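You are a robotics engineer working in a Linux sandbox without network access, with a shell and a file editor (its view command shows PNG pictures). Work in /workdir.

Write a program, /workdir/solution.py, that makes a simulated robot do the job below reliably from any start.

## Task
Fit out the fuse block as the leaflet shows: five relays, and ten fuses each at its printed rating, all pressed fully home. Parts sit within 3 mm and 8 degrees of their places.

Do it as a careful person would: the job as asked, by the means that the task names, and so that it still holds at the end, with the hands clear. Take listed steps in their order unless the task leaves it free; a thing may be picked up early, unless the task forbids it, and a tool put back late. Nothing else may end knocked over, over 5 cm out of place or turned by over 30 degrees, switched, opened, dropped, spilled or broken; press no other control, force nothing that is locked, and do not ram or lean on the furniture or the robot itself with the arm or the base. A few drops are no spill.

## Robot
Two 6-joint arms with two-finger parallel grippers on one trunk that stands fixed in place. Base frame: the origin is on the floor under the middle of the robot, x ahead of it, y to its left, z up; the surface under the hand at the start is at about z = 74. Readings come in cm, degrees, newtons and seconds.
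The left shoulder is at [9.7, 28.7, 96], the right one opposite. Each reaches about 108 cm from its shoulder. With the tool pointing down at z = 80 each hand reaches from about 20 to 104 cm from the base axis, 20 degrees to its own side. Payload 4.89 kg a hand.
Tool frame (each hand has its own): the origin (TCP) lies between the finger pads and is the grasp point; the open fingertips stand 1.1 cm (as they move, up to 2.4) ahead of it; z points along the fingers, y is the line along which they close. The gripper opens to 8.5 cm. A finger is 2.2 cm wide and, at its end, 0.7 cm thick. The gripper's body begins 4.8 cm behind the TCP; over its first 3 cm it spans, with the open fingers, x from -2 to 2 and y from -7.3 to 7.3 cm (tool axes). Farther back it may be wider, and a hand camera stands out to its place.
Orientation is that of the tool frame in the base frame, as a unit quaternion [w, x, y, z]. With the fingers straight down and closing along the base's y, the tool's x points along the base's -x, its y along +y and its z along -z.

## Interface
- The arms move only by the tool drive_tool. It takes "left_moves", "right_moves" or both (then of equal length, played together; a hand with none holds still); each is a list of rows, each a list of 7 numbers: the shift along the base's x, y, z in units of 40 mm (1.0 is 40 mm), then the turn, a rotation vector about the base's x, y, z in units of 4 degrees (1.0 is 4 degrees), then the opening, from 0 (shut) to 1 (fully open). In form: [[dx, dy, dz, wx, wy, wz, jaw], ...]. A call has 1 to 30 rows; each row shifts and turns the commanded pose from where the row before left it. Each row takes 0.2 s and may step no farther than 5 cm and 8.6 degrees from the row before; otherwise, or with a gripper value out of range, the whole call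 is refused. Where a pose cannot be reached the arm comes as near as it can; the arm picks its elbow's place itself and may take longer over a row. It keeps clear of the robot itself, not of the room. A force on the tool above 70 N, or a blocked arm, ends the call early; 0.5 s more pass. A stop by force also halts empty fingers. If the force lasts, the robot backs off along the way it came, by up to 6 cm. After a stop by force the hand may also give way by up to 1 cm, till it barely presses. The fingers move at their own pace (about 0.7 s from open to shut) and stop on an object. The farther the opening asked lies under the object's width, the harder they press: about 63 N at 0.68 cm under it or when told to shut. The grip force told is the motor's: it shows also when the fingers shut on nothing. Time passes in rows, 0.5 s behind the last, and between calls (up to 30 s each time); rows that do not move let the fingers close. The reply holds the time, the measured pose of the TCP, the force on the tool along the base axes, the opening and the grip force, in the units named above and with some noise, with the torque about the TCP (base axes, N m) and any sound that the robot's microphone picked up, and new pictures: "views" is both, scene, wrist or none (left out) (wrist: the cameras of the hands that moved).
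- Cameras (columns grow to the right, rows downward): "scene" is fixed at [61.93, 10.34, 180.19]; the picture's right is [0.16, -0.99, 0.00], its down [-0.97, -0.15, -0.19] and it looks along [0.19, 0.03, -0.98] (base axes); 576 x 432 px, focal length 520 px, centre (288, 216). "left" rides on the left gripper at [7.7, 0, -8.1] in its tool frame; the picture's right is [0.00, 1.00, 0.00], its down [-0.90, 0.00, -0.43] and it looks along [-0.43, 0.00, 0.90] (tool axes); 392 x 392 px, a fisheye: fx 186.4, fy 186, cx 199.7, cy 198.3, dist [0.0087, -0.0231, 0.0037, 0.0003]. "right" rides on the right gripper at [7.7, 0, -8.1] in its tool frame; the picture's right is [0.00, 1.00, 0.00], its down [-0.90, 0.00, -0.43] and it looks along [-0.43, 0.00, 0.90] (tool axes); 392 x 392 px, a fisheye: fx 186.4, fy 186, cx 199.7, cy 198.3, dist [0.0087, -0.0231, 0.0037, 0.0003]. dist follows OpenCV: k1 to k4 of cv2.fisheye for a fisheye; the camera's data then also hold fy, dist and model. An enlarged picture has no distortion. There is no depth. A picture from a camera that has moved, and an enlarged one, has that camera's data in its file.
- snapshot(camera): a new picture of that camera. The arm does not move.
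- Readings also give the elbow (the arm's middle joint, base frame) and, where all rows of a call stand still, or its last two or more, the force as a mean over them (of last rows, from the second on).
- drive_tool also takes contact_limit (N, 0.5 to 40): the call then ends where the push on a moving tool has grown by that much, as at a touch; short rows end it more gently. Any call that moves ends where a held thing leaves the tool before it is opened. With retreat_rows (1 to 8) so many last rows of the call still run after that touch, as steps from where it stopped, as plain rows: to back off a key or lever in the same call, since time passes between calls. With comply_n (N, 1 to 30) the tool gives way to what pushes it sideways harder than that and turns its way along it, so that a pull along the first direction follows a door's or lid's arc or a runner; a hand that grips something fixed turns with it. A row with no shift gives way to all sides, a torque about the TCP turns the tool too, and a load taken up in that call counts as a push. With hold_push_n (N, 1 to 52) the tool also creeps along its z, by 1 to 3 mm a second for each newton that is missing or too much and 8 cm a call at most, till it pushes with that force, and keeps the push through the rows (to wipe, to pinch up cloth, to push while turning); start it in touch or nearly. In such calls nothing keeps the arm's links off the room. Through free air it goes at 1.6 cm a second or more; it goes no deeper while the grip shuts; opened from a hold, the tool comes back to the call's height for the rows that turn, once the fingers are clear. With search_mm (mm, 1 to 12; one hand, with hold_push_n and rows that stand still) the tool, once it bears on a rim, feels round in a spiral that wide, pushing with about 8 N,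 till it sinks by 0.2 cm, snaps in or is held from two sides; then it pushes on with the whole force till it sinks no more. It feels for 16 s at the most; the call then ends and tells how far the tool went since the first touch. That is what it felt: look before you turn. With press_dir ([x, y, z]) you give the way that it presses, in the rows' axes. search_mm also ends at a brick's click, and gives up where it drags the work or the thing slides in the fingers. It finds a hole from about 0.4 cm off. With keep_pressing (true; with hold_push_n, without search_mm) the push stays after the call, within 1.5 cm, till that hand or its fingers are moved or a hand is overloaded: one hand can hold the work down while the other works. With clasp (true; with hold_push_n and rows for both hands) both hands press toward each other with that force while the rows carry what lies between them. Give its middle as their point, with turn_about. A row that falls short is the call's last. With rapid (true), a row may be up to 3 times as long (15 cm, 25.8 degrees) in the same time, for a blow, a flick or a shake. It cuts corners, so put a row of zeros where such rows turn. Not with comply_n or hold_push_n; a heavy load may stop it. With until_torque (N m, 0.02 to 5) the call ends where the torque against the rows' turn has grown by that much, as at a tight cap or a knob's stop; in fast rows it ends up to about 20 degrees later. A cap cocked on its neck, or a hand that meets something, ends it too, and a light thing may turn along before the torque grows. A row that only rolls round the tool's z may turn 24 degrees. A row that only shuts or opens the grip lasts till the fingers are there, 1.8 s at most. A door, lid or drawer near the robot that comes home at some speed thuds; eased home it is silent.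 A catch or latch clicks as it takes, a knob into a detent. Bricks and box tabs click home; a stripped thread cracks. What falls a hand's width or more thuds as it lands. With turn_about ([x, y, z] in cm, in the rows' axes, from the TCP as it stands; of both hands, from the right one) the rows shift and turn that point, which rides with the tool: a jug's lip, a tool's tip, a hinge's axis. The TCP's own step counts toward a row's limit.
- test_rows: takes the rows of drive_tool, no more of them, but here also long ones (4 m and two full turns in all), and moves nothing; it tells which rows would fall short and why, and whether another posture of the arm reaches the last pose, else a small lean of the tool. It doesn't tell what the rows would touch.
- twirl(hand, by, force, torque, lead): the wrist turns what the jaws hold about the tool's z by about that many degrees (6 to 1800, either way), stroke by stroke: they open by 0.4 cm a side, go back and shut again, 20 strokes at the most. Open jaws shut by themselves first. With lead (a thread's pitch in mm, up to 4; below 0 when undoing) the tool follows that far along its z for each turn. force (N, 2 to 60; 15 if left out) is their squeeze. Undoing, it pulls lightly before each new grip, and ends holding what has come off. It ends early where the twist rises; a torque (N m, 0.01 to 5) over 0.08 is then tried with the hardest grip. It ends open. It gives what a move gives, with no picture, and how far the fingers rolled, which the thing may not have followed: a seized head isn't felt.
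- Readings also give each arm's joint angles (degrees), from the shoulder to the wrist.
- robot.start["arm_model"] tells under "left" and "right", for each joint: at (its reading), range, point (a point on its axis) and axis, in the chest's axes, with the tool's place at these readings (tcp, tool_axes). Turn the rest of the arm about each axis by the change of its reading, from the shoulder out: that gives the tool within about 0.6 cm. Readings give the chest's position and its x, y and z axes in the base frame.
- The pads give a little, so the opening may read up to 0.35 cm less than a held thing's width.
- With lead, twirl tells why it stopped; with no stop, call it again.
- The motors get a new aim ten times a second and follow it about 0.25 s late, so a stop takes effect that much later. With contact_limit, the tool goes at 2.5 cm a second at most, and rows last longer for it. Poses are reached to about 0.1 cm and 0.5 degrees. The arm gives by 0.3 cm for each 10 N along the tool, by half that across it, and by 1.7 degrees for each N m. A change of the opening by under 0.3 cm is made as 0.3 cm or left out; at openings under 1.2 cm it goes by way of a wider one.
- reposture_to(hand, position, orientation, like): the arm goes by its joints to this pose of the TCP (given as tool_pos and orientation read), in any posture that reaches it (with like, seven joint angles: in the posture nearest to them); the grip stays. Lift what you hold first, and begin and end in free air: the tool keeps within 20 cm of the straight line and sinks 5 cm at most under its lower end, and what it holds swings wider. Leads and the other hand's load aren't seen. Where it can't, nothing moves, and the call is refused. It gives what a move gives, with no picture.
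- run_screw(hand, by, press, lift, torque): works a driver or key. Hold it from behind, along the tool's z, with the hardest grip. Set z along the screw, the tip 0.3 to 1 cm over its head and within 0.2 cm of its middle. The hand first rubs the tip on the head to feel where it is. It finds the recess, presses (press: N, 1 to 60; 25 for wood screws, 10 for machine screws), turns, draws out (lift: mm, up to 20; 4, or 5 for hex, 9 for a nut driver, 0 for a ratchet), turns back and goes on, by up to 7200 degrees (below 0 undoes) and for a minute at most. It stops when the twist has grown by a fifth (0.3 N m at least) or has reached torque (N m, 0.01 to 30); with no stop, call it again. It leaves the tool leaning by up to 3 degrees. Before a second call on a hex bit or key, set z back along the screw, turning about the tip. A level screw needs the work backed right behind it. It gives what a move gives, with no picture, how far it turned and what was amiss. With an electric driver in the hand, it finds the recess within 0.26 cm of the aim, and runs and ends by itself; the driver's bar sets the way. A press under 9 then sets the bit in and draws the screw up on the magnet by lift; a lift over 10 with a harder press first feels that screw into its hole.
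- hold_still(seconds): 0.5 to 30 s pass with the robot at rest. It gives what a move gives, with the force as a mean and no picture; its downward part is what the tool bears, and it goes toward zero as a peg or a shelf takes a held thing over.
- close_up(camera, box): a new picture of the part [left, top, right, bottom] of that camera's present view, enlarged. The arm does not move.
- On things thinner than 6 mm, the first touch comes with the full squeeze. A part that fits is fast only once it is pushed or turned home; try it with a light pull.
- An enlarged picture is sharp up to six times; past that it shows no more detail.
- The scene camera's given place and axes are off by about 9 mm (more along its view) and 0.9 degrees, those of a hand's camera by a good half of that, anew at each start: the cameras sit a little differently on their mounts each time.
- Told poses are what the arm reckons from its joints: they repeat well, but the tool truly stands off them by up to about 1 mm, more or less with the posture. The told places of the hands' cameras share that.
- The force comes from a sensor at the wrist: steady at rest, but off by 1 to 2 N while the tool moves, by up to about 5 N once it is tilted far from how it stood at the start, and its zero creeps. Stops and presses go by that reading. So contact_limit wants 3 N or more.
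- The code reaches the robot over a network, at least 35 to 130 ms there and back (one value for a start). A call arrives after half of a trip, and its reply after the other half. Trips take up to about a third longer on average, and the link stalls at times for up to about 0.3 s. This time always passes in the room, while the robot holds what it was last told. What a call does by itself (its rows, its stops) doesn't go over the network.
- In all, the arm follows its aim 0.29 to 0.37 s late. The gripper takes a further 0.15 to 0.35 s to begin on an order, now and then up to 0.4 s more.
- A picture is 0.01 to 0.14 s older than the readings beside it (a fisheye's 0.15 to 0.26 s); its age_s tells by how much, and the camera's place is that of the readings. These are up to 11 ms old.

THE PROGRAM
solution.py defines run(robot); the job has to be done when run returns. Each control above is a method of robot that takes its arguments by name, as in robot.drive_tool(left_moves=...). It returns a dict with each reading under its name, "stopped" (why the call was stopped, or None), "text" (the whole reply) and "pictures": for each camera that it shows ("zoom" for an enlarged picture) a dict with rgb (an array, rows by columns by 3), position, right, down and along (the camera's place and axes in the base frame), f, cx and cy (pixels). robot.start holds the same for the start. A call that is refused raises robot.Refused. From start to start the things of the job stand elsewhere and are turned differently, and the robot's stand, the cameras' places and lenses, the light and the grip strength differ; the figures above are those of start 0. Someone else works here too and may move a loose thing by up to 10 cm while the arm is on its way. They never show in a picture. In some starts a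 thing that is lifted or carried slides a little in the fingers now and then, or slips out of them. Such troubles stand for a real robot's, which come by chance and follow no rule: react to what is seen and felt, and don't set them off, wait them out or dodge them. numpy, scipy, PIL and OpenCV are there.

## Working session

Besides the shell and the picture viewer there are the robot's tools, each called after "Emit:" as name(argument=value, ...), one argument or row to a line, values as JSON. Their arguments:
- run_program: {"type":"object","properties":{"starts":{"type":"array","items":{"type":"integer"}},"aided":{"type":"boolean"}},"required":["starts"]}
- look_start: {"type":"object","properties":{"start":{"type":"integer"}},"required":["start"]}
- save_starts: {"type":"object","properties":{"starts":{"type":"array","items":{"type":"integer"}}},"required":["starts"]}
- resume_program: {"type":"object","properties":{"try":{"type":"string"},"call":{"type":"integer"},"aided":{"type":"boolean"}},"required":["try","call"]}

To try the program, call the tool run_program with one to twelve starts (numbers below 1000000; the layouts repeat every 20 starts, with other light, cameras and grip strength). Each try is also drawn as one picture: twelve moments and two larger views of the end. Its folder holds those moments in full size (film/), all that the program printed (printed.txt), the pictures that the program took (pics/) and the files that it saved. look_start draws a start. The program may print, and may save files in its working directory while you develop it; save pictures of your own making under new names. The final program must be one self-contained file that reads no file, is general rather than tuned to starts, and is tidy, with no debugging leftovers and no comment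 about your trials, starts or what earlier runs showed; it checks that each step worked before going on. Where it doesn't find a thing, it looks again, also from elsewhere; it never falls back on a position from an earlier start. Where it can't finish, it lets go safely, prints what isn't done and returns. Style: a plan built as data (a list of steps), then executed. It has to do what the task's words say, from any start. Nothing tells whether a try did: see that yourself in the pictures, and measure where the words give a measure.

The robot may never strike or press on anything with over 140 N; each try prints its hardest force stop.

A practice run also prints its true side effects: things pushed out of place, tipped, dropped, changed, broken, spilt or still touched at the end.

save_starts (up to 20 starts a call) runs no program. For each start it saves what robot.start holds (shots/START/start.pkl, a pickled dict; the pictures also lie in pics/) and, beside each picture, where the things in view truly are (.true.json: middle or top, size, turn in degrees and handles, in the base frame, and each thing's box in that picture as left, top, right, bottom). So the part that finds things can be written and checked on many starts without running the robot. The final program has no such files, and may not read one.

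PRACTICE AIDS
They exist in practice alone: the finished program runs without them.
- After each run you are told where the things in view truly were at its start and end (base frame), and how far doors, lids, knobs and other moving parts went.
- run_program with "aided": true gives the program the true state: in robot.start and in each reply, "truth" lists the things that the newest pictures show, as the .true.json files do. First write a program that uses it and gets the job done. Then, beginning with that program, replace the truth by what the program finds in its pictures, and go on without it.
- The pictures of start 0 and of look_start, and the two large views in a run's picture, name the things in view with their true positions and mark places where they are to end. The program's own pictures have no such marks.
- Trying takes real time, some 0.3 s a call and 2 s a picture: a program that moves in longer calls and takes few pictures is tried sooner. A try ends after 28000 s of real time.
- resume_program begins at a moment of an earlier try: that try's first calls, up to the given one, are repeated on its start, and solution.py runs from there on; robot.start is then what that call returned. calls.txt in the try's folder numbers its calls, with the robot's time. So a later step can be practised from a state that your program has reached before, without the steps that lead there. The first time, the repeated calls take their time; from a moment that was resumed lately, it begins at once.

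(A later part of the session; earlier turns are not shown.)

```bash
cd /workdir; cat src/vision.py src/hand.py
```

```text
from shapes import *  # build: drop

# ---------------------------------------------------------------- pictures


def camera_pose(picture):
    axes = np.c_[picture["right"], picture["down"], picture["along"]]
    return pose(Rotation.from_matrix(axes).as_matrix(), picture["position"])


def project(lens, local):
    """Array indices (column, row) of points given in a camera's frame."""
    xy, z = local[..., :2], local[..., 2:]
    if lens.get("model") == "fisheye":
        r = np.linalg.norm(xy, axis=-1, keepdims=True) + 1e-9
        angle = np.minimum(np.arctan2(r, z), 1.6)
        xy = xy / r * angle * (1 + sum(k * angle ** (2 * i + 2) for i, k in enumerate(lens["dist"])))
    else:
        xy = xy / np.maximum(z, 0.1)
    return xy * (lens["f"], lens.get("fy", lens["f"])) + (lens["cx"] - 0.5, lens["cy"] - 0.5)


class View:
    """A picture, its camera's pose, and the boxes of the hand that carries the camera."""

    def __init__(self, picture, T, hand_boxes=(), inside=None):
        self.lens = picture
        self.rgb = np.asarray(picture["rgb"], np.float32)
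        self.smooth = cv2.GaussianBlur(self.rgb, (0, 0), 0.7)
        self.T, self.eye = T, T[:3, 3]
        self.hand_boxes = list(hand_boxes)
        self.inside = np.ones(self.rgb.shape[:2], np.uint8) if inside is None else inside

    def pixel(self, points):
        return project(self.lens, apply(inv(self.T), points))

    def sample(self, pixels, image=None):
        grid = pixels.reshape(len(pixels), -1, 2).astype(np.float32)
        out = cv2.remap(self.smooth if image is None else image, grid[..., 0], grid[..., 1], cv2.INTER_LINEAR)
        return out.reshape(pixels.shape[:-1] + out.shape[2:])

    def scale(self, point):
        """Pixels per cm across the line of sight at a point."""
        side = unit(np.cross(point - self.eye, self.T[:3, 1]))
        return np.linalg.norm(np.subtract(*self.pixel([point, point + 0.1 * side]))) * 10

    def square_on(self, frame, half, step):
        """The picture as a camera in the same place would take it that faced the xy plane of a frame."""
        nx, ny = (int(h / step) for h in np.broadcast_to(half, 2))
        x, y = np.meshgrid(np.arange(-nx, nx + 1) * step, np.arange(ny, -ny - 1, -1) * step)
        pixels = self.pixel(apply(frame, np.stack([x, y, 0 * x], -1)))
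        blur = 0.45 * step * self.scale(frame[:3, 3])
        source = cv2.GaussianBlur(self.rgb, (0, 0), blur) if blur > 0.5 else self.rgb
        inside = self.sample(pixels, self.inside * np.float32(1)) > 0.99
        eye = apply(inv(frame), self.eye)
        lens = dict(rgb=self.sample(pixels, source), f=eye[2] / step, cx=nx + 0.5 + eye[0] / step, cy=ny + 0.5 - eye[1] / step)
        return View(lens, pose(frame[:3, :3] * (1, -1, -1), self.eye), self.hand_boxes, inside.astype(np.uint8))

    def on_plane(self, pixels, point, normal=EZ):
        """Where the rays of a plain picture's pixels meet a plane."""
        xy = (np.asarray(pixels, float) + 0.5 - (self.lens["cx"], self.lens["cy"])) / self.lens["f"]
        rays = np.concatenate([xy, np.ones_like(xy[..., :1])], -1) @ self.T[:3, :3].T
        return self.eye + rays * (((point - self.eye) @ normal) / (rays @ normal))[..., None]

    def cover(self, solids, grow=0):
        """Mask of a plain picture's pixels that the solids (each a set of corners) cover."""
        mask = np.zeros(self.inside.shape, np.uint8)
        for corners in solids:
            local = apply(inv(self.T), corners)
            near, far = local[local[:, 2] < 0.5], local[local[:, 2] >= 0.5]
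            if len(far):
                cuts = [a + (b - a) * (0.5 - a[2]) / (b[2] - a[2]) for a in near for b in far]
                hull = cv2.convexHull(project(self.lens, np.array([*far, *cuts])).astype(np.float32))
                cv2.fillConvexPoly(mask, np.round(hull * 4).astype(np.int32), 1, shift=2)
        if grow:
            mask = cv2.dilate(mask, cv2.getStructuringElement(cv2.MORPH_ELLIPSE, (2 * grow + 1, 2 * grow + 1)))
        return mask > 0

    def free(self, boxes=(), grow=2):
        """Mask of the pixels that show neither the hand nor any of the boxes."""
        return (self.inside > 0) & ~self.cover([box.corners() for box in self.hand_boxes + list(boxes)], grow)


# ---------------------------------------------------------------- fitting a shape to a picture's edges


def edge_pixels(view, T, edges):
    """The pixels of edge rows, and the unit normals there (toward the brighter side, where that is known)."""
    at = view.pixel(apply(T, edges[:, :3]))
    along = view.pixel(apply(T, edges[:, :3] + 0.01 * edges[:, 3:6])) - at
    along /= np.linalg.norm(along, axis=1, keepdims=True) + 1e-12
    return at, along[:, ::-1] * (-1, 1)


def nearest_edges(view, at, normals, signed, reach):
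    """How far along each normal the likeliest edge lies, and how much it is to be trusted."""
    offsets = np.arange(-reach - 1, reach + 1.01, 0.5)
    line = at[:, None] + offsets[:, None] * normals[:, None]
    along = normals[:, None, ::-1] * (1, -1)
    profile = sum(view.sample(line + k * along) for k in (-1.2, 0, 1.2)) / 3
    rise = profile[:, 2:] - profile[:, :-2]
    slope = np.where(signed[:, None], rise.mean(2), np.sqrt((rise ** 2).mean(2)))
    before, here, after = slope[:, :-2], slope[:, 1:-1], slope[:, 2:]
    offsets = offsets[2:-2]
    merit = (here >= after) * (here > before) * (here > 1.2) * np.sqrt(np.abs(here)) * np.exp(-(offsets / reach) ** 2)
    i, k = np.arange(len(at)), merit.argmax(1)
    bend = np.minimum(before[i, k] - 2 * here[i, k] + after[i, k], -1e-6)
    found = merit[i, k] > 0
    offset = np.where(found, offsets[k] + 0.25 * (before[i, k] - after[i, k]) / bend, 0.0)
    return offset, found * np.minimum(1.0, here[i, k] / 5)


def fit_pose(view, shape, T, spread, blinds=(), reach=0.15, frame=None):
    """Moves a shape's pose till its edges lie on the picture's.

    spread gives the expected error along (cm) and about (degrees) the axes of a frame; reach is how far
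    off (cm) the edges may be at first. Returns the pose and the share of the edges that agree with it.
    """
    frame = pose(p=apply(T, shape.middle)) if frame is None else frame
    spread = np.r_[spread[:3], np.radians(spread[3:])]
    prior, local = np.diag(spread ** -2.0), inv(frame) @ T
    scale = view.scale(frame[:3, 3])
    finest = max(1.5, 0.035 * scale)
    widest = max(finest, reach * scale)
    size = np.array(view.inside.shape[::-1])

    def placed(x):
        return frame @ twist(x) @ local

    def visible(x):
        edges = shape.seen_edges(placed(x), view.eye, view.hand_boxes + list(blinds))
        at = view.pixel(apply(placed(x), edges[:, :3]))
        return edges[((at > widest + 2) & (at < size - widest - 3)).all(1)]

    def descend(x, edges, widths):
        for wide in widths:
            at, normals = edge_pixels(view, placed(x), edges)
            offset, trust = nearest_edges(view, at, normals, edges[:, 12] != 0, wide)
            J = np.stack([((view.pixel(apply(placed(x + 1e-5 * e), edges[:, :3])) - at) * normals).sum(1) / 1e-5
                          for e in np.eye(6)], 1)
            step = np.zeros(6)
            for _ in range(6):
                miss = offset - J @ step
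                weight = trust / (1 + (3 * miss / wide) ** 2) ** 2 / (0.7 * wide) ** 2
                step = np.linalg.solve(J.T @ (weight[:, None] * J) + prior, J.T @ (weight * offset) - prior @ x)
            x = x + step
        return float(np.mean(trust * (np.abs(miss) < 0.6 * finest))), x

    edges = visible(np.zeros(6))
    if len(edges) < 15:
        return T, 0.0
    starts = [np.zeros(6)] + [s * reach * np.eye(6)[k] for k in range(3) if spread[k] >= reach for s in (0.7, -0.7)]
    tries = [descend(x, edges, np.geomspace(widest, finest, 6)) for x in starts]
    _, x = max(tries, key=lambda result: result[0] - 0.004 * result[1] @ prior @ result[1])
    edges = visible(x)
    if len(edges) < 15:
        return T, 0.0
    score, x = descend(x, edges, (1.5 * finest, finest, finest))
    return placed(x), score


def edge_field(flat):
    """Per pixel the doubled angle of the edge there, as a vector that is near 1 long on a clear edge."""
    image = np.log(flat.smooth + 25)
    gx, gy = cv2.Sobel(image, cv2.CV_32F, 1, 0) / 8, cv2.Sobel(image, cv2.CV_32F, 0, 1) / 8
    xx, yy, xy = (gx * gx).mean(2), (gy * gy).mean(2), (gx * gy).mean(2)
    return np.stack([xx - yy, 2 * xy], -1) / (xx + yy + 0.04 ** 2)[..., None]


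def search(flat, shape, poses, radius, body=None, pins=None, blinds=()):
    """Slides a shape over a square-on picture, from each of the poses, and ranks the best place of each.

    body and pins are maps (-1 to 1) of how much each pixel looks like these. Returns (score, pose) pairs.
    """
    free = flat.free(blinds) & (cv2.erode(flat.inside, np.ones((5, 5), np.uint8)) > 0)
    blank = np.zeros(free.shape, np.float32)
    maps = np.dstack([edge_field(flat), blank if body is None else body, blank if pins is None else pins])
    maps = (maps * free[..., None]).astype(np.float32)
    normal, results = flat.T[:3, 2], []
    for T in poses:
        middle = apply(T, shape.middle)
        slide = max(1, int(radius * flat.scale(middle)))
        edges = shape.seen_edges(T, flat.eye)
        at, normals = edge_pixels(flat, T, edges)
        at = np.round(at).astype(int)
        shown = ((at >= 0) & (at < free.shape[::-1])).all(1)
        if shown.sum() < 15:
            continue
        at, normals = at[shown], normals[shown]
        template = np.zeros(maps.shape, np.float32)
        doubled = np.c_[normals[:, 0] ** 2 - normals[:, 1] ** 2, 2 * normals[:, 0] * normals[:, 1]]
        np.add.at(template[..., :2], (at[:, 1], at[:, 0]), doubled / len(at))
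        solid = flat.cover([apply(T, c) for c in shape.body])
        metal = flat.cover([apply(T, c) for c in shape.pins]) & ~solid
        rim = (cv2.dilate(solid.astype(np.uint8), np.ones((7, 7), np.uint8)) > 0) & ~solid & ~metal
        template[..., 2] = 0.6 * solid / max(1, solid.sum()) - 0.4 * rim / max(1, rim.sum())
        template[..., 3] = 0.4 * metal / max(1, metal.sum(), 0.08 * solid.sum())
        x, y, w, h = cv2.boundingRect(template.any(2).astype(np.uint8))
        window = cv2.copyMakeBorder(maps, slide, slide, slide, slide, cv2.BORDER_CONSTANT)[y:y + h + 2 * slide, x:x + w + 2 * slide]
        _, score, _, best = cv2.minMaxLoc(cv2.matchTemplate(window, template[y:y + h, x:x + w], cv2.TM_CCORR))
        place = flat.on_plane(flat.pixel(middle) + np.subtract(best, slide), middle, normal)
        results.append((score, shifted(T, place - middle)))
    return sorted(results, key=lambda result: -result[0])


def learn_print(view, T, middle, half, count):
    """Edge rows for the clearest printed edges within a rectangle on the upward face of a shape at T."""
    face = T @ pose(p=middle)
    step = 1 / view.scale(face[:3, 3])
    flat = view.square_on(face, half, step)
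    grey = flat.smooth.mean(2)
    gx, gy = cv2.Sobel(grey, cv2.CV_32F, 1, 0) / 8, cv2.Sobel(grey, cv2.CV_32F, 0, 1) / 8
    slope = np.hypot(gx, gy) * cv2.erode(flat.free(grow=4).astype(np.uint8), np.ones((7, 7), np.uint8), borderValue=0)
    rows, columns = np.nonzero(slope > max(3.0, 0.45 * np.percentile(slope, 99.5)))
    if len(rows) < count:
        return np.zeros((0, 13))
    pick = np.linspace(0, len(rows) - 1, count).astype(int)
    rows, columns = rows[pick], columns[pick]
    at, normals = np.c_[columns, rows].astype(float), np.c_[gx[rows, columns], gy[rows, columns]] / slope[rows, columns, None]
    offset, trust = nearest_edges(flat, at, normals, np.ones(count, bool), 2.5)
    points = apply(inv(T), flat.on_plane(at + offset[:, None] * normals, face[:3, 3], face[:3, 2]))
    return marks(points, np.c_[normals[:, ::-1], np.zeros(count)])[trust > 0.5]
from vision import *  # build: drop

# ---------------------------------------------------------------- the hands


class Trouble(Exception):
    """A step didn't work out; the caller looks again and tries anew."""


class Hand:
    """An arm with its gripper and camera. Rows add up from the commanded pose, so that pose is kept as aim."""

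    def __init__(self, robot, side):
        self.robot, self.side = robot, side
        self.arm = Kinematics(robot.start, side)
        self.read(robot.start)
        self.aim, self.opening = self.measured, FULL_OPENING
        self.lens = robot.start["pictures"][side]
        self.told_mount = inv(self.measured) @ camera_pose(self.lens)
        self.correction = np.eye(4)
        self.load = []

    def read(self, reply):
        w, x, y, z = reply[self.side + "_orientation"]
        self.measured = pose(Rotation.from_quat([x, y, z, w]).as_matrix(), reply[self.side + "_tool_pos"])
        self.joints = np.array(reply[self.side + "_joint angles"])[self.arm.used]
        self.force = np.array(reply[self.side + "_force"])
        self.width = reply[self.side + "_width"]
        self.stopped = reply.get("stopped")
        self.heard = str(reply.get("heard") or "")

    @property
    def mount(self):
        return self.told_mount @ self.correction

    def boxes(self):
        return gripper_boxes(self.width) + self.load

    def drive(self, poses, **options):
        """Leads the tool through the poses, one row each. Tells whether it got to the end."""
        heard = ""
        for first in range(0, len(poses), 30):
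            rows = []
            for T in poses[first:first + 30]:
                turn = np.degrees(rotvec(T[:3, :3] @ self.aim[:3, :3].T))
                rows.append([*map(float, np.r_[T[:3, 3] - self.aim[:3, 3], turn] / 4), self.opening / FULL_OPENING])
                self.aim = T
            self.read(self.robot.drive_tool(**{self.side + "_moves": rows}, **options))
            self.heard = heard = heard + self.heard
            off, angle = gap(self.measured, self.aim)
            if self.stopped or "hold_push_n" in options or off > 1.5 or angle > 4:
                self.aim = self.measured
                return not self.stopped and "hold_push_n" in options
        return True

    def line(self, T, step=2.5, still=0, **options):
        return self.drive(between(self.aim, T, step) + [T] * still, **options)

    def settle(self, T):
        """In free air: brings the tool to rest at T, taking out what the aim has drifted by."""
        for _ in range(3):
            off, angle = gap(self.measured, T)
            if off < 0.045 and angle < 0.35:
                self.aim = blend(self.aim, self.measured, 0.4)
                return
            self.aim = blend(self.aim, self.measured, 0.8)
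            self.line(T, still=1)

    def grip(self, opening):
        self.opening = float(np.clip(opening, 0, FULL_OPENING))
        self.drive([self.aim])

    def view(self, picture, inside=None):
        boxes = [box.moved(self.measured) for box in blind_boxes(self.width)]
        return View(picture, camera_pose(picture) @ self.correction, boxes, inside)

    def overview(self):
        picture = self.robot.snapshot(camera=self.side)["pictures"][self.side]
        inside = np.zeros(picture["rgb"].shape[:2], np.uint8)
        cv2.circle(inside, (int(picture["cx"]), int(picture["cy"])), int(0.97 * picture["f"]), 1, -1)
        return self.view(picture, inside)

    def close_up(self, point, half):
        """An enlarged picture of what lies within half (cm) of a point."""
        local = apply(inv(self.measured @ self.mount), point)
        size = self.lens["rgb"].shape[0]
        side = int(np.clip(2 * self.lens["f"] * np.arctan2(half, np.linalg.norm(local)), size / 6, size / 1.6))
        left, top = np.clip(project(self.lens, local) - side / 2, 0, size - side).astype(int).tolist()
        return self.view(self.robot.close_up(camera=self.side, box=[left, top, left + side, top + side])["pictures"]["zoom"])
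```

```bash
cd /workdir; cat src/reach.py src/bench.py
```

```text
from hand import *  # build: drop

# ---------------------------------------------------------------- keeping clear

AMPLE = 1.5


def stacked(boxes):
    return (np.array([box.T for box in boxes]), np.array([box.half for box in boxes]), np.array([box.berth for box in boxes]))


def separation(A, a, B, b):
    """For pairs of boxes (poses and half sizes) the widest gap along any of their separating axes."""
    R = np.einsum("nki,nkj->nij", A[:, :3, :3], B[:, :3, :3])
    t = np.einsum("nki,nk->ni", A[:, :3, :3], B[:, :3, 3] - A[:, :3, 3])
    sides = R.transpose(0, 2, 1)
    crossed = np.cross(np.eye(3)[None, :, None], sides[:, None]).reshape(-1, 9, 3)
    axes = np.concatenate([np.broadcast_to(np.eye(3), R.shape), sides, crossed], 1)
    length = np.linalg.norm(axes, axis=2)
    gaps = np.abs(axes @ t[..., None]) - np.abs(axes) @ a[..., None] - np.abs(axes @ R) @ b[..., None]
    return np.where(length > 0.02, gaps[..., 0] / np.maximum(length, 0.02), -np.inf).max(1)


class Clutter:
    """The bench top and the boxes that stand on it."""

    def __init__(self, bench, boxes):
        self.bench = bench
        self.T, self.half, self.berth = stacked(boxes)

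    def distance(self, points):
        """From each point to each box, less the box's berth."""
        R = self.T[:, :3, :3]
        local = (points.reshape(-1, 3) @ R.transpose(1, 0, 2).reshape(3, -1)).reshape(-1, len(R), 3)
        out = np.abs(local - np.einsum("bi,bij->bj", self.T[:, :3, 3], R)) - self.half
        apart = np.linalg.norm(np.maximum(out, 0), axis=-1) + np.minimum(out.max(-1), 0) - self.berth
        return apart.reshape(*points.shape[:-1], len(R))

    def room(self, frames, boxes):
        """For each frame that carries the boxes: their room to the clutter (AMPLE at most), and to the bench."""
        T, half, berth = stacked(boxes)
        T = frames[:, None] @ T
        low = (T[..., 2, 3] - (np.abs(T[..., 2, :3]) * half).sum(-1) - berth).min(1) - self.bench
        n, i, j = np.nonzero(self.distance(T[..., :3, 3]) - (np.linalg.norm(half, axis=1) + berth)[:, None] < AMPLE)
        room = np.full(len(frames), AMPLE)
        np.minimum.at(room, n, separation(T[n, i], half[i], self.T[j], self.half[j]) - berth[i] - self.berth[j])
        return room, low

    def arm_room(self, arm, tools, q):
        """The room (cm) that the forearm and the wrist keep to the clutter and the bench."""
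        elbow, first, second, third = arm.joints(q).transpose(1, 0, 2)
        balls = [(first, 6.7), (second, 6.7), (third, 6.7), (0.8 * first + 0.2 * elbow, 6.0), (0.6 * first + 0.4 * elbow, 6.0)]
        balls += [(tools[:, :3, 3] + z * tools[:, :3, 2], radius) for z, radius in ((-11.5, 4.4), (-14.5, 4.6), (-18.0, 4.6))]
        middles, radii = np.stack([ball[0] for ball in balls], 1), np.array([ball[1] for ball in balls])
        room = np.minimum(self.distance(middles).min(2), middles[..., 2] - self.bench) - radii
        return room.min(1)

    def admits(self, arm, tools, boxes):
        """Joint angles for the tool poses, and the room and height of the hand; the room is -1 where the arm can't."""
        tools = np.asarray(tools)
        q, spare = arm.ik(tools)
        room, low = np.full(len(tools), -1.0), np.full(len(tools), -1.0)
        fine = np.nonzero((spare > 3) & (q[:, 2] > 14) & (q[:, 2] < 146))[0]
        if len(fine):
            fine = fine[self.arm_room(arm, tools[fine], q[fine]) > 0.5]
        if len(fine):
            room[fine], low[fine] = self.room(tools[fine], boxes)
        return q, room, low


def joint_path(arm, q0, q1):
    """Tool poses from one posture to another, gently sped up and slowed down, without the first."""
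    share = np.linspace(0, 1, 41)
    tools = arm.fk(q0 + share[:, None] * (q1 - q0))
    steps = np.array([gap(a, b) for a, b in zip(tools[1:], tools[:-1])])
    length = np.r_[0, np.cumsum(np.maximum(steps[:, 0] / 3.8, steps[:, 1] / 7.2) + 1e-6)]
    speeds = np.ones(int(length[-1]) + 2)
    speeds[[0, -1]] = 0.5
    return list(arm.fk(q0 + np.interp(np.cumsum(speeds) / speeds.sum() * length[-1], length, share)[:, None] * (q1 - q0)))


def way_up(arm, T, level):
    """Poses from T straight up to a level; high up they draw in toward the arm's base, where reach is short."""
    rise = level - T[2, 3]
    if rise < 0.2:
        return [T]
    top = shifted(T, rise * EZ)
    if rise > 4 and arm.ik(top)[0][0, 2] < 25:
        clear = shifted(T, 4 * EZ)
        inward = unit((arm.base - T[:3, 3]) * (1, 1, 0))
        return [T] + between(T, clear, 2) + between(clear, shifted(top, 0.6 * (rise - 4) * inward), 2.5)
    return [T] + between(T, top, 2)


def route(arm, start, goal, clutter, boxes):
    """The lowest clear way between two tool poses: straight up, across by the joints, and straight down."""
    for height in (5, 8, 11, 14, 18, 23, 29, 35):
        rise, descent = (way_up(arm, T, clutter.bench + height) for T in (start, goal))
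        q = arm.ik([rise[-1], descent[-1]])[0]
        across = [rise[-1]] + joint_path(arm, *q)[:-1] + [descent[-1]]
        path = rise + across + descent[::-1]
        _, room, low = clutter.admits(arm, path, boxes)
        upright = np.array([any(np.allclose(T[:2, 3], end[:2, 3], atol=0.01) for end in (start, goal)) for T in path])
        upright[len(rise):len(rise) + len(across)] = False
        if np.all(np.where(upright, arm.ik(path)[1] > 0, (room > 0.9) & (low > 0.9))):
            return path[1:] if len(rise) > 1 else path[2:]
    return None
from reach import *  # build: drop

# ---------------------------------------------------------------- the bench and its fixtures

BENCH_GUESS = 74.0
PARKING = (40.0, 64.0, 107.0)
TRUNK = Box(np.eye(4), (-25, -50, 0), (14, 50, 103), 2.0)

# How the hand is turned (yaw, lean outward, lean sideways; degrees) for each calibration view, and the block's y looked at.
CALIBRATION_VIEWS = [((0, 0, 0), 7), ((0, 0, 0), -7), ((60, 15, 25), -3), ((105, 15, 0), 0),
                     ((0, 30, 0), 3), ((-60, 15, -25), 3), ((-105, 15, 0), 0)]


def level(T):
    """The pose without its tilt."""
    return pose(rot(EZ, np.degrees(np.arctan2(T[1, 0], T[0, 0]))), T[:3, 3])


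def turned(T, yaws):
    return [T @ pose(rot(EZ, yaw)) for yaw in yaws]


def brightness(flat):
    """Log brightness against the picture's usual one, which is the bench's."""
    value = np.log(flat.smooth.max(2) + 10)
    return value - np.median(value[flat.inside > 0])


def darkness(flat):
    return np.clip((-brightness(flat) - 0.35) * 4, -1, 1)


def paleness(flat):
    """Near 1 where the picture is light and much bluer than wood."""
    blue = np.log(flat.smooth[..., 2] + 10)
    return np.clip((blue - np.median(blue[flat.inside > 0]) - 0.2) * 6, -1, 1)


def hand_turn(outward, yaw, lean, sideways):
    return rot(np.cross(EZ, outward), -lean) @ rot(outward, sideways) @ rot(EZ, yaw) @ DOWN


class Bench:
    """Knows where the fixed things stand, and moves the hands among them."""

    def __init__(self, robot):
        self.robot = robot
        self.hands = {side: Hand(robot, side) for side in ("left", "right")}
        self.block = self.leaflet = None
        self.racks = {"holder": pose(p=(0, RACK_OFFSET, RACK_HEIGHT - BLOCK_HEIGHT)),
                      "tray": pose(p=(0, -RACK_OFFSET, RACK_HEIGHT - BLOCK_HEIGHT))}
        self.block_shape = BLOCK
        self.busy = None
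        self.parts = []

    # ---- the room

    @property
    def top(self):
        return BENCH_GUESS if self.block is None else self.block[2, 3] - BLOCK_HEIGHT

    def fixture(self, name):
        return self.block if name == "block" else self.block @ self.racks[name]

    def fixture_boxes(self):
        boxes = [Box(self.block, (6.0, -11.2, -BLOCK_HEIGHT), (12.2, -7.8, -0.6))]
        for name, height, half, flange, bolts in FIXTURE_SIZES:
            frame = self.fixture(name)
            boxes += [Box(frame, (-half[0], -half[1], -height), (half[0], half[1], 0)),
                      Box(frame, (-flange[0], -flange[1], -height), (flange[0], flange[1], 0.32 - height))]
            boxes += [Box(frame, (x - 0.5, y - 0.5, -height), (x + 0.5, y + 0.5, 0.8 - height)) for x, y in bolts]
        return boxes

    def leaflet_boxes(self):
        if self.leaflet is None:
            return [Box(self.block, (11, -45, -BLOCK_HEIGHT), (50, 45, 24))]
        frame, (width, length) = self.block @ self.leaflet, LEAFLET_SIZE
        return [Box(frame @ pose(rot(EY, -LEAFLET_SLOPE)), (0, -width / 2, -14), (length, width / 2, 0), 0.8)]

    def clutter(self, hand, skip=()):
        """All that this hand has to keep off, but for the parts to skip."""
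        other = self.hands["left" if hand.side == "right" else "right"]
        boxes = [TRUNK, Box(other.measured, (-9, -9, -32), (10, 9, 2), 2.0)]
        if self.block is not None:
            boxes += self.fixture_boxes() + self.leaflet_boxes() + [Box(self.block, (31, -90, -BLOCK_HEIGHT), (80, 90, 90))]
        return Clutter(self.top, boxes + [box for part in self.parts if part not in skip for box in part.boxes()])

    # ---- moving

    def parking(self, hand):
        return pose(DOWN, np.array(PARKING) * (1, 1 if hand.side == "left" else -1, 1))

    def park(self, hand):
        if gap(hand.measured, self.parking(hand))[0] > 3:
            self.travel(hand, self.parking(hand))

    def take_turn(self, hand):
        """One hand works at a time; the other waits at the robot's side."""
        for other in self.hands.values():
            if other is not hand:
                self.park(other)

    def travel(self, hand, goal, skip=()):
        clutter, boxes = self.clutter(hand, skip), hand.boxes()
        path = route(hand.arm, hand.aim, goal, clutter, boxes)
        if path is None:
            halt = pose(DOWN, (50, self.parking(hand)[1, 3] / 2, PARKING[2]))
            legs = route(hand.arm, hand.aim, halt, clutter, boxes), route(hand.arm, halt, goal, clutter, boxes)
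            if None in legs:
                raise Trouble("there is no clear way")
            path = legs[0] + legs[1]
        if not hand.drive(path + [goal]):
            raise Trouble(f"the {hand.side} hand was stopped on its way ({hand.stopped})")

    def viewpoints(self, hand, point, distance):
        """Tool poses from which the camera sees a point at a distance, and the lines of sight."""
        outward = unit((point - hand.arm.base) * (1, 1, 0))
        turns = np.array([hand_turn(outward, *angles) for angles in
                          itertools.product(range(-180, 180, 15), (-15, 0, 15, 30, 45), (-25, 0, 25))])
        sights = np.array([rot(EY, -angle) @ EZ for angle in (16, 0, 28, -12)])
        tools = np.tile(np.eye(4), (len(sights), len(turns), 1, 1))
        tools[..., :3, :3] = turns
        tools[..., :3, 3] = point - np.einsum("tij,sj->sti", turns, distance * sights + hand.mount[:3, 3])
        return tools.reshape(-1, 4, 4), np.einsum("tij,sj->sti", turns, sights).reshape(-1, 3)

    def go_to_cheapest(self, hand, tools, cost):
        order = np.argsort(cost)
        for batch in np.array_split(order, 12):
            _, room, low = self.clutter(hand).admits(hand.arm, tools[batch], hand.boxes())
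            for i in batch[(room > 1.3) & (low > 2)][:3]:
                if route(hand.arm, hand.aim, tools[i], self.clutter(hand), hand.boxes()) is not None:
                    self.travel(hand, tools[i])
                    return hand.drive([tools[i]] * 2)
        raise Trouble("there is no place to look from")

    def look_from(self, hand, point, distance, direction=-EZ, near=None):
        """Brings the camera to see a point from as near a direction as may be, in a posture near the given one."""
        self.take_turn(hand)
        tools, sights = self.viewpoints(hand, point, distance)
        swing = np.abs(hand.arm.ik(tools)[0] - (hand.joints if near is None else near)).max(1)
        askew = np.degrees(np.arccos(np.clip(sights @ direction, -1, 1)))
        self.go_to_cheapest(hand, tools, askew + 0.1 * swing + 10 * (1 + tools[:, 2, 2]))

    # ---- finding the fixtures

    def find_block(self):
        """Looks for the long dark box: in the first pictures, then in new ones with the arms out of the way."""
        plane = pose(p=(75, 0, BENCH_GUESS + BLOCK_HEIGHT))

        def views():
            yield self.robot.start["pictures"]["scene"], None
            for hand in self.hands.values():
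                yield None, hand
                self.park(hand)
            yield self.robot.snapshot(camera="scene")["pictures"]["scene"], None
            for hand in self.hands.values():
                self.look_from(hand, np.array([60, hand.arm.base[1] / 3, BENCH_GUESS]), 48)
                yield None, hand

        for picture, hand in views():
            view = hand.overview() if hand else View(picture, camera_pose(picture))
            flat = view.square_on(plane, (52, 60), 0.4)
            score, block = search(flat, BLOCK_OUTLINE, turned(plane, range(-40, 41, 4)), 38, darkness(flat))[0]
            if score > 0.85:
                self.block = block
                return
        raise Trouble("the fuse block isn't to be seen")

    def find_leaflet(self, side):
        """From high above: sets the block's place right, and finds where the leaflet's board stands behind it."""
        hand = self.hands[side]
        for across, lean in ((0, 0.15), (12, 0.3), (-12, 0.3)):
            self.look_from(hand, apply(self.block, (4, across, 0)), 38, unit((lean, 0, -1)))
            view = hand.overview()
            flat = view.square_on(self.block, (16, 24), 0.2)
            score, block = search(flat, BLOCK_OUTLINE, turned(self.block, range(-8, 9, 2)), 6, darkness(flat))[0]
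            if score < 0.8:
                continue
            self.block = level(fit_pose(view, BLOCK_OUTLINE, block, (0.5, 0.5, 0.3, 0.3, 0.3, 1.5), reach=0.5)[0])
            guess = self.block @ pose(p=(19, 0, -BLOCK_HEIGHT))
            flat = view.square_on(guess, (28, 52), 0.4)
            score, leaflet = search(flat, LEAFLET_FOOT, turned(guess, range(-30, 31, 3)), 14, paleness(flat))[0]
            leaflet, fit = fit_pose(view, LEAFLET, leaflet, (1.0, 1.5, 0.1, 0.1, 2, 2), reach=0.8, frame=leaflet)
            self.note("leaflet", view, score, fit, leaflet)  # build: drop
            if score > 0.35:
                self.leaflet = inv(self.block) @ level(leaflet)
                return
        raise Trouble("the leaflet isn't to be seen")

    def calibrate(self, side):
        """Looks at the block from several sides, to learn how the camera truly sits on the hand."""
        hand, sightings = self.hands[side], []
        self.take_turn(hand)
        for angles, y in CALIBRATION_VIEWS * 2:
            point = apply(self.block, (0, y, 0))
            tools, _ = self.viewpoints(hand, point, 21)
            wanted = hand_turn(unit((point - hand.arm.base) * (1, 1, 0)), *angles)
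            self.go_to_cheapest(hand, tools, 3 - np.einsum("nij,ij->n", tools[:, :3, :3], wanted) + np.linspace(0, 0.01, len(tools)))
            view = hand.close_up(point, 8.6)
            flat = view.square_on(self.block, (8, 16), 0.07)
            _, block = search(flat, self.block_shape, turned(self.block, (-2, -1, 0, 1, 2)), 1.25)[0]
            for reach in (0.25, 0.12):
                block, score = fit_pose(view, self.block_shape, block, (0.5, 0.5, 0.8, 1, 1, 1), reach=reach, frame=pose(p=point))
            self.note("calib", view, score, block)  # build: drop
            if score < 0.72:
                continue
            if abs(y) == 7 and len(self.block_shape.edges) < len(BLOCK.edges) + 400:
                self.block_shape = self.block_shape.printed(learn_print(view, block, (0, y, BLOCK_PRINT_Z), (5.6, 6.6), 300))
            sightings.append((view.T @ inv(hand.correction), inv(view.T) @ block, y))
            if self.solve_mount(hand, sightings) < 0.12 and len(sightings) >= len(CALIBRATION_VIEWS):
                return
        if len(sightings) < 4:
            raise Trouble(f"the {side} camera doesn't make out the block's slots")

    def solve_mount(self, hand, sightings):
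        """The camera's offset and the block's pose that agree best with the sightings; returns the misfit (cm)."""
        def block(x):
            return shifted(self.block @ twist((0, 0, 0, 0, 0, x[9])), x[6:9])

        def misses(x):
            rows = []
            for told, seen, y in sightings:
                probes = np.array([(-5, y - 6, 0), (5, y - 6, 0), (-5, y + 6, 0), (5, y + 6, 0)])
                rows.append((apply(inv(told @ twist(x[:6])) @ block(x), probes) - apply(seen, probes)) * (1, 1, 0.6))
            return np.ravel(rows)

        spread = np.array([0.5, 0.5, 0.5, 0.008, 0.008, 0.008, 2, 2, 1, 0.1])
        x = least_squares(lambda x: np.r_[misses(x) / 0.05, x / spread], np.zeros(10), loss="soft_l1", f_scale=2).x
        misfit = np.sqrt(np.mean(misses(x) ** 2))
        hand.correction, self.block = twist(x[:6]), block(x)
        self.note("mount", None, misfit, hand.correction, self.block)  # build: drop
        return misfit
```

```bash
cd /workdir; cat src/parts.py; cat src/show.py src/mock.py src/data.py; cat solution.py
```

```text
from reach import *  # build: drop

# ---------------------------------------------------------------- telling the parts apart

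# Hues as (log red/green, log blue/green), counted from the hue of the bench's wood so that a colour cast drops out.
HUES = {"wood": (0.0, 0.0), "neutral": (-0.18, 0.29), "blue": (-0.55, 0.82), "green": (-0.8, -0.16), "red": (0.72, 0.33),
        "orange": (0.33, -0.32), "yellow": (-0.06, -0.66), "purple": (0.11, 0.87)}

# Each kind's shape, the look of its body and of its pins.
KINDS = {"20 A fuse": (FUSE, "yellow", "neutral"), "30 A fuse": (FUSE, "green", "neutral"), "40 A fuse": (FUSE, "orange", "neutral"),
         "50 A fuse": (FUSE, "red", "neutral"), "60 A fuse": (FUSE, "blue", "neutral"), "spare fuse": (FUSE, "purple or brown", "neutral"),
         "black relay": (CUBE, "black", "yellow"), "blue relay": (CUBE, "blue", "yellow"), "grey relay": (CUBE, "grey", "yellow"),
         "flasher": (CAN, "neutral", "yellow")}

# A relay's label: its height, its ink (1 light, -1 dark), and for each line the text, half width, top and bottom.
# It reads upright from the robot when the relay's pins match the socket.
LABELS = {kind: (2.6, ink, (("12V", 0.72, 0.77, 0.16), (rating, 0.73, -0.13, -0.74)))
          for kind, ink, rating in (("black relay", 1, "40A"), ("blue relay", 1, "30A"), ("grey relay", -1, "20A"))}
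LABELS["flasher"] = (3.2, -1, (("12V", 0.34, 0.36, 0.07), ("FLASH", 0.65, -0.08, -0.37)))

GOOD_MERIT = 1.8
LYING = rot(EX, 90)


def tones(view):
    """Per pixel the hue's two numbers and the log brightness."""
    log = np.log(view.smooth + 10)
    return np.dstack([log[..., 0] - log[..., 1], log[..., 2] - log[..., 1], log.max(2)])


def looks(view, wood):
    """For each look a map: 1 where the picture clearly has it, -1 where it clearly hasn't."""
    tone = tones(view) - wood
    apart = np.stack([np.linalg.norm(tone[..., :2] - hue, axis=2) for hue in HUES.values()])
    maps = {name: np.clip((np.delete(apart, i, 0).min(0) - apart[i]) / 0.1, -1, 1) for i, name in enumerate(HUES)}
    dark = np.clip((-0.38 - tone[..., 2]) / 0.12, -1, 1)
    maps["black"] = np.minimum(np.maximum(maps["neutral"], np.clip((-1.2 - tone[..., 2]) / 0.2, -1, 1)), dark)
    maps["grey"] = np.minimum(maps["neutral"], np.clip((tone[..., 2] + 0.5) / 0.12, -1, 1))
    maps["purple or brown"] = np.maximum(maps["purple"], maps["wood"])
    return maps


class Part:
    """A fuse or relay. Its pose is None while it is in a hand."""

    def __init__(self, kind, T):
        self.kind, self.shape, self.T = kind, KINDS[kind][0], T
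        self.keyed = False
        self.seat = None

    @property
    def middle(self):
        return apply(self.T, self.shape.middle)

    @property
    def upright(self):
        return self.T[2, 2] > 0.9

    def boxes(self):
        return [] if self.T is None else self.shape.boxes(self.T)


def match(view, wood, kind, poses, radius, spread, fixtures, others):
    """The best of the poses for a kind of part, slid by up to radius and then fitted: (merit, pose)."""
    shape, body, pins = KINDS[kind]
    step = 0.07
    flat = view.square_on(pose(p=apply(poses[0], shape.middle)), radius + 3.6, step)
    maps = looks(flat, wood)
    untaken = ~flat.cover([box.corners() for box in others])
    shown = flat.free() & untaken
    if ((maps[body] > 0) & shown).sum() * step ** 2 < 0.8:
        return 0.0, poses[0]
    off_fixtures = ~flat.cover([box.corners() for box in fixtures])
    telling = [maps[name] * untaken * (off_fixtures | (name not in ("neutral", "grey", "black")) | (maps[name] < 0)) for name in (body, pins)]
    results = [(0.0, poses[0])]
    for score, T in search(flat, shape, poses, radius, *telling)[:3]:
        T, agreement = fit_pose(view, shape, T, spread, fixtures + others)
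        solid = flat.cover([apply(T, corners) for corners in shape.body])
        if (solid & shown).sum() > 0.5 * solid.sum() > 0:
            results.append((score + agreement + (maps[body][solid & shown] > 0).mean(), T))
    return max(results, key=lambda result: result[0])


def lettering(lines, half, step):
    size = 2 * int(half / step) + 1
    page = np.zeros((size, size), np.float32)
    for text, half_width, top, bottom in lines:
        glyphs = np.zeros((90, 320), np.uint8)
        cv2.putText(glyphs, text, (10, 70), cv2.FONT_HERSHEY_SIMPLEX, 2.0, 255, 7)
        x, y, w, h = cv2.boundingRect(glyphs)
        left, right, up, down = (int(round(size / 2 + v / step)) for v in (-half_width, half_width, -top, -bottom))
        page[up:down, left:right] = cv2.resize(glyphs[y:y + h, x:x + w], (right - left, down - up), interpolation=cv2.INTER_AREA)
    return cv2.GaussianBlur(page, (0, 0), 1.5)


def read_label(view, kind, T):
    """Turns an upright relay's pose about its axis till the label fits. Returns the pose, and whether that is sure."""
    height, ink, lines = LABELS[kind]
    step, half = 0.02, max(line[1] for line in lines) + 0.15
    face = view.square_on(T @ pose(rot(EZ, -90), (0, 0, height)), half + 0.6, step).smooth.mean(2)
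    face = ink * (cv2.GaussianBlur(face, (0, 0), 1.2) - cv2.GaussianBlur(face, (0, 0), 12))
    page = lettering(lines, half, step)
    page = page - cv2.GaussianBlur(page, (0, 0), 12)
    centre, inset = (len(face) - 1) / 2, int(0.4 / step)
    yaws = np.arange(0, 360, 1.0 if KINDS[kind][0] is CAN else 90)
    scores = []
    for yaw in yaws:
        upright = cv2.warpAffine(face, cv2.getRotationMatrix2D((centre, centre), -yaw, 1), face.shape)
        scores.append(cv2.matchTemplate(upright[inset:-inset, inset:-inset], page, cv2.TM_CCOEFF_NORMED).max())
    best = int(np.argmax(scores))
    rival = max(score for score, yaw in zip(scores, yaws) if 40 < (yaw - yaws[best]) % 360 < 320)
    return T @ pose(rot(EZ, yaws[best])), (scores[best], rival)
"""development drawing helpers"""
from reach import *
from PIL import Image
import pickle,json,time,glob,os
np.set_printoptions(precision=3,suppress=True,linewidth=200)
def canvas(view,s=2,gamma=1.0):
    im=np.clip(255*(view.rgb/255)**gamma,0,255).astype(np.uint8)
    return cv2.resize(im,None,fx=s,fy=s,interpolation=cv2.INTER_CUBIC)
def dots(im,view,pts,s=2,col=(255,0,255),r=0):
    for u in view.pixel(np.asarray(pts).reshape(-1,3)):
        x,y=int(round((u[0]+.5)*s-.5)),int(round((u[1]+.5)*s-.5))
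        if 0<=x<im.shape[1] and 0<=y<im.shape[0]:
            if r: cv2.circle(im,(x,y),r,col,-1)
            else: im[y,x]=col
def edges(im,view,shape,T,s=2,col=(255,0,255),blinds=(),r=0):
    dots(im,view,apply(T,shape.seen_edges(T,view.eye,view.hand_boxes+list(blinds))[:,:3]),s,col,r)
def boxes(im,view,bs,s=2,col=(0,255,255)):
    for b in bs:
        c=b.corners()
        for i in range(8):
            for j in (1,2,4):
                if not i&j: dots(im,view,np.linspace(c[i],c[i|j],int(20+np.linalg.norm(c[i]-c[i|j])*6)),s,col)
def label(im,t,y=14):
    cv2.putText(im,t,(3,y),0,.45,(0,0,0),3); cv2.putText(im,t,(3,y),0,.45,(255,255,0),1); return im
def save(ims,name='a',cols=3):
    w=max(i.shape[1] for i in ims);h=max(i.shape[0] for i in ims); cols=min(cols,len(ims))
    M=np.zeros((h*((len(ims)+cols-1)//cols),w*cols,3),np.uint8)
    for k,i in enumerate(ims): M[k//cols*h:k//cols*h+i.shape[0],k%cols*w:k%cols*w+i.shape[1]]=i if i.ndim==3 else i[...,None]
    Image.fromarray(M).save(f'/workdir/v/{name}.png')
def pp(T): return str(np.r_[T[:3,3],np.degrees(rotvec(T[:3,:3]))].round(2))
"""kinematic stand-in for the robot (development only)"""
from show import *
class Mock:
    class Refused(Exception): pass
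    def __init__(s,k):
        s.start=pickle.load(open(f'/workdir/shots/{k}/start.pkl','rb')); s.r=dict(s.start); s.T={}; s.K={}; s.calls=0; s.rows=0; s.held={'left':0,'right':0}
        for side in ('left','right'):
            w,x,y,z=s.r[side+'_orientation']; s.T[side]=pose(Rotation.from_quat([x,y,z,w]).as_matrix(),s.r[side+'_tool_pos']); s.K[side]=Kinematics(s.start,side)
    def drive_tool(s,**kw):
        s.calls+=1
        for side in ('left','right'):
            rows=kw.get(side+'_moves')
            if rows is None: continue
            assert 1<=len(rows)<=30; s.rows+=len(rows)
            for row in rows:
                row=np.array(row); assert np.linalg.norm(row[:3])*4<5 and np.linalg.norm(row[3:6])*4<8.6,row
                T=s.T[side]; s.T[side]=pose(cv2.Rodrigues(np.radians(4*row[3:6]))[0]@T[:3,:3],T[:3,3]+4*row[:3])
                q,room=s.K[side].ik(s.T[side]); assert room[0]>0,(q,room)
            x,y,z,w=Rotation.from_matrix(s.T[side][:3,:3]).as_quat(); j=np.zeros(7); j[s.K[side].used]=q[0]
            s.r={**s.r,side+'_orientation':[w,x,y,z],side+'_tool_pos':list(s.T[side][:3,3]),side+'_joint angles':list(j),side+'_width':max(s.held[side],row[6]*8.5),'stopped':None}
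        return s.r
def truth(k):
    out={}
    for n in ('scene','left','right'):
        for t in json.load(open(f'/workdir/shots/{k}/pics/000_{n}.true.json'))['things']: out[(t['name'],*t['centre'])]=t
    return list(out.values())
def true_block(k):
    return pose(p=np.array([t for t in truth(k) if t['name']=='purple fuse'][0]['centre'])+[2.45,-35.7,2.18])
from mock import *
from bench import *
RUNS=sorted(glob.glob('/workdir/runs/009_start*'))
def load(run):
    notes,block,leaf,out=pickle.load(open(f'{run}/notes.pkl','rb'))
    notes=[(t,None if v is None else View(v.lens,v.T,v.hand_boxes,v.inside),a) for t,v,a in notes]
    return notes,block,leaf,out,int(run.split('start')[1])
def pic(path):
    c=json.load(open(path+'.json')); c={k:(np.array(v) if isinstance(v,list) else v) for k,v in c.items()}; c['rgb']=np.array(Image.open(path+'.png').convert('RGB')); return c
import sys; sys.path.insert(0,'/workdir/src')
from bench import *
import pickle
from show import pp
class B(Bench):
    def note(s,tag,view,*a):
        s.notes.append((tag,view if tag!='calib' else None,a))
def run(robot):
    b=B(robot); b.notes=[]; out={}
    try:
        b.find_block()
        b.find_leaflet('right')
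        for side in ('right','left'):
            b.calibrate(side); out[side]=(b.block,b.hands[side].correction)
            s=1 if side=='left' else -1; h=b.hands[side]; seen={}
            for p in ((-12,s*26,-BLOCK_HEIGHT),(9,s*28,-BLOCK_HEIGHT)):
                b.look_from(h,apply(b.block,p),38); b.notes.append(('over',h.overview(),(side,)))
                b.notes.append(('rack',h.close_up(b.fixture('holder' if s>0 else 'tray')[:3,3],10),(side,)))
                tr=robot.snapshot(camera=side)['truth']; b.notes.append(('truth',None,tr))
                for t in tr:
                    if ('fuse' in t['name'])==(s>0):
                        seen[tuple(t['centre'])]=t
                        if t['tilt']>20: b.notes.append(('part',h.close_up(np.array(t['centre']),5),(side,t)))
            ts=list(seen.values())
            for t in (ts if s<0 else [t for t in ts if t['tilt']<20][:1]+[t for t in ts if 20<t['tilt']<87.5][:2]):
                b.look_from(h,np.array(t['centre']),17); b.notes.append(('near',h.close_up(np.array(t['centre']),4),(side,t)))
    finally:
        for n in b.notes:
            if n[1] is not None: n[1].rgb=n[1].smooth=None
        pickle.dump((b.notes,b.block,b.leaflet,out),open('notes.pkl','wb'))
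```

```bash
cd /workdir; ls runs runs/009_start100 | head -80; cat shots/0/pics/000_scene.true.json | head -c 2500
```

```text
runs:
002_start0
003_start0
004_start0
005_start0
006_start0
007_start0
007_start17
008_start17
009_start100
009_start101
009_start103
009_start105
009_start106
009_start108
009_start109
009_start112
009_start113
009_start114
009_start116
009_start119

runs/009_start100:
calls.txt
film
film.png
notes.pkl
pics
printed.txt
solution.py
{"time_s": 0.0, "things": [{"name": "green fuse", "centre": [101.3, 37.6, 74.4], "size": [0.9, 2.9, 3.4], "yaw": -3.0, "tilt": 88, "foot_top_z": [73.9, 74.9], "box": [184, 106, 200, 123]}, {"name": "red fuse", "centre": [84.0, 35.5, 76.2], "size": [0.9, 2.9, 3.4], "yaw": -90.0, "tilt": 0, "foot_top_z": [74.5, 78.0], "box": [180, 182, 188, 198]}, {"name": "yellow fuse", "centre": [96.8, 24.1, 74.4], "size": [0.9, 2.9, 3.4], "yaw": -67.0, "tilt": 88, "foot_top_z": [73.9, 74.9], "box": [241, 136, 260, 152]}, {"name": "blue fuse", "centre": [72.3, 29.4, 74.4], "size": [0.9, 2.9, 3.4], "yaw": -61.0, "tilt": 88, "foot_top_z": [73.9, 74.9], "box": [194, 245, 214, 262]}, {"name": "orange fuse", "centre": [89.0, 40.7, 76.2], "size": [0.9, 2.9, 3.4], "yaw": -90.0, "tilt": 0, "foot_top_z": [74.5, 78.0], "box": [160, 155, 168, 171]}, {"name": "yellow fuse", "centre": [84.0, 38.1, 76.2], "size": [0.9, 2.9, 3.4], "yaw": -90.0, "tilt": 0, "foot_top_z": [74.5, 78.0], "box": [167, 180, 176, 196]}, {"name": "green fuse", "centre": [77.4, 37.7, 74.4], "size": [0.9, 2.9, 3.4], "yaw": -79.0, "tilt": 88, "foot_top_z": [73.9, 74.9], "box": [161, 215, 178, 230]}, {"name": "orange fuse", "centre": [86.3, 21.5, 74.7], "size": [0.9, 2.9, 3.4], "yaw": 90.0, "tilt": 96, "foot_top_z": [74.0, 75.4], "box": [245, 185, 263, 201]}, {"name": "blue fuse",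 "centre": [89.0, 32.9, 76.2], "size": [0.9, 2.9, 3.4], "yaw": -90.0, "tilt": 0, "foot_top_z": [74.5, 78.0], "box": [197, 160, 205, 177]}, {"name": "red fuse", "centre": [89.0, 38.1, 76.2], "size": [0.9, 2.9, 3.4], "yaw": -90.0, "tilt": 0, "foot_top_z": [74.5, 78.0], "box": [172, 157, 181, 173]}, {"name": "black relay", "centre": [96.1, -20.4, 75.4], "size": [2.8, 2.8, 3.7], "yaw": 59.0, "tilt": 90, "foot_top_z": [74.0, 76.8], "box": [452, 169, 474, 190]}, {"name": "blue relay", "centre": [84.0, -29.2, 76.5], "size": [2.8, 2.8, 3.7], "yaw": -90.0, "tilt": 0, "foot_top_z": [74.7, 78.4], "box": [493, 232, 512, 249]}, {"name": "round flasher relay", "centre": [96.3, -11.6, 75.5], "size": [3.0, 3.0, 4.3], "yaw": -145.0, "tilt": 91, "foot_top_z": [73.9, 77.1], "box": [410, 159, 430, 182]}, {"name": "grey relay", "centre": [73.7, -1.4, 75.4], "size": [2.8, 2.8, 3.7], "yaw": -145.0, "tilt": 90, "foot_top_z": [74.0, 76.8], "box": [345, 258, 364, 280]}, {"name": "black relay", "centre": [84.0, -24.2, 76.5], "size": [2.8, 2.8, 3.7], "yaw": -90.0, "tilt": 0, "foot_top_z": [74.7, 78.4], "box": [468, 228, 487, 245]}, {"name": "purple fuse", "centre": [84
```

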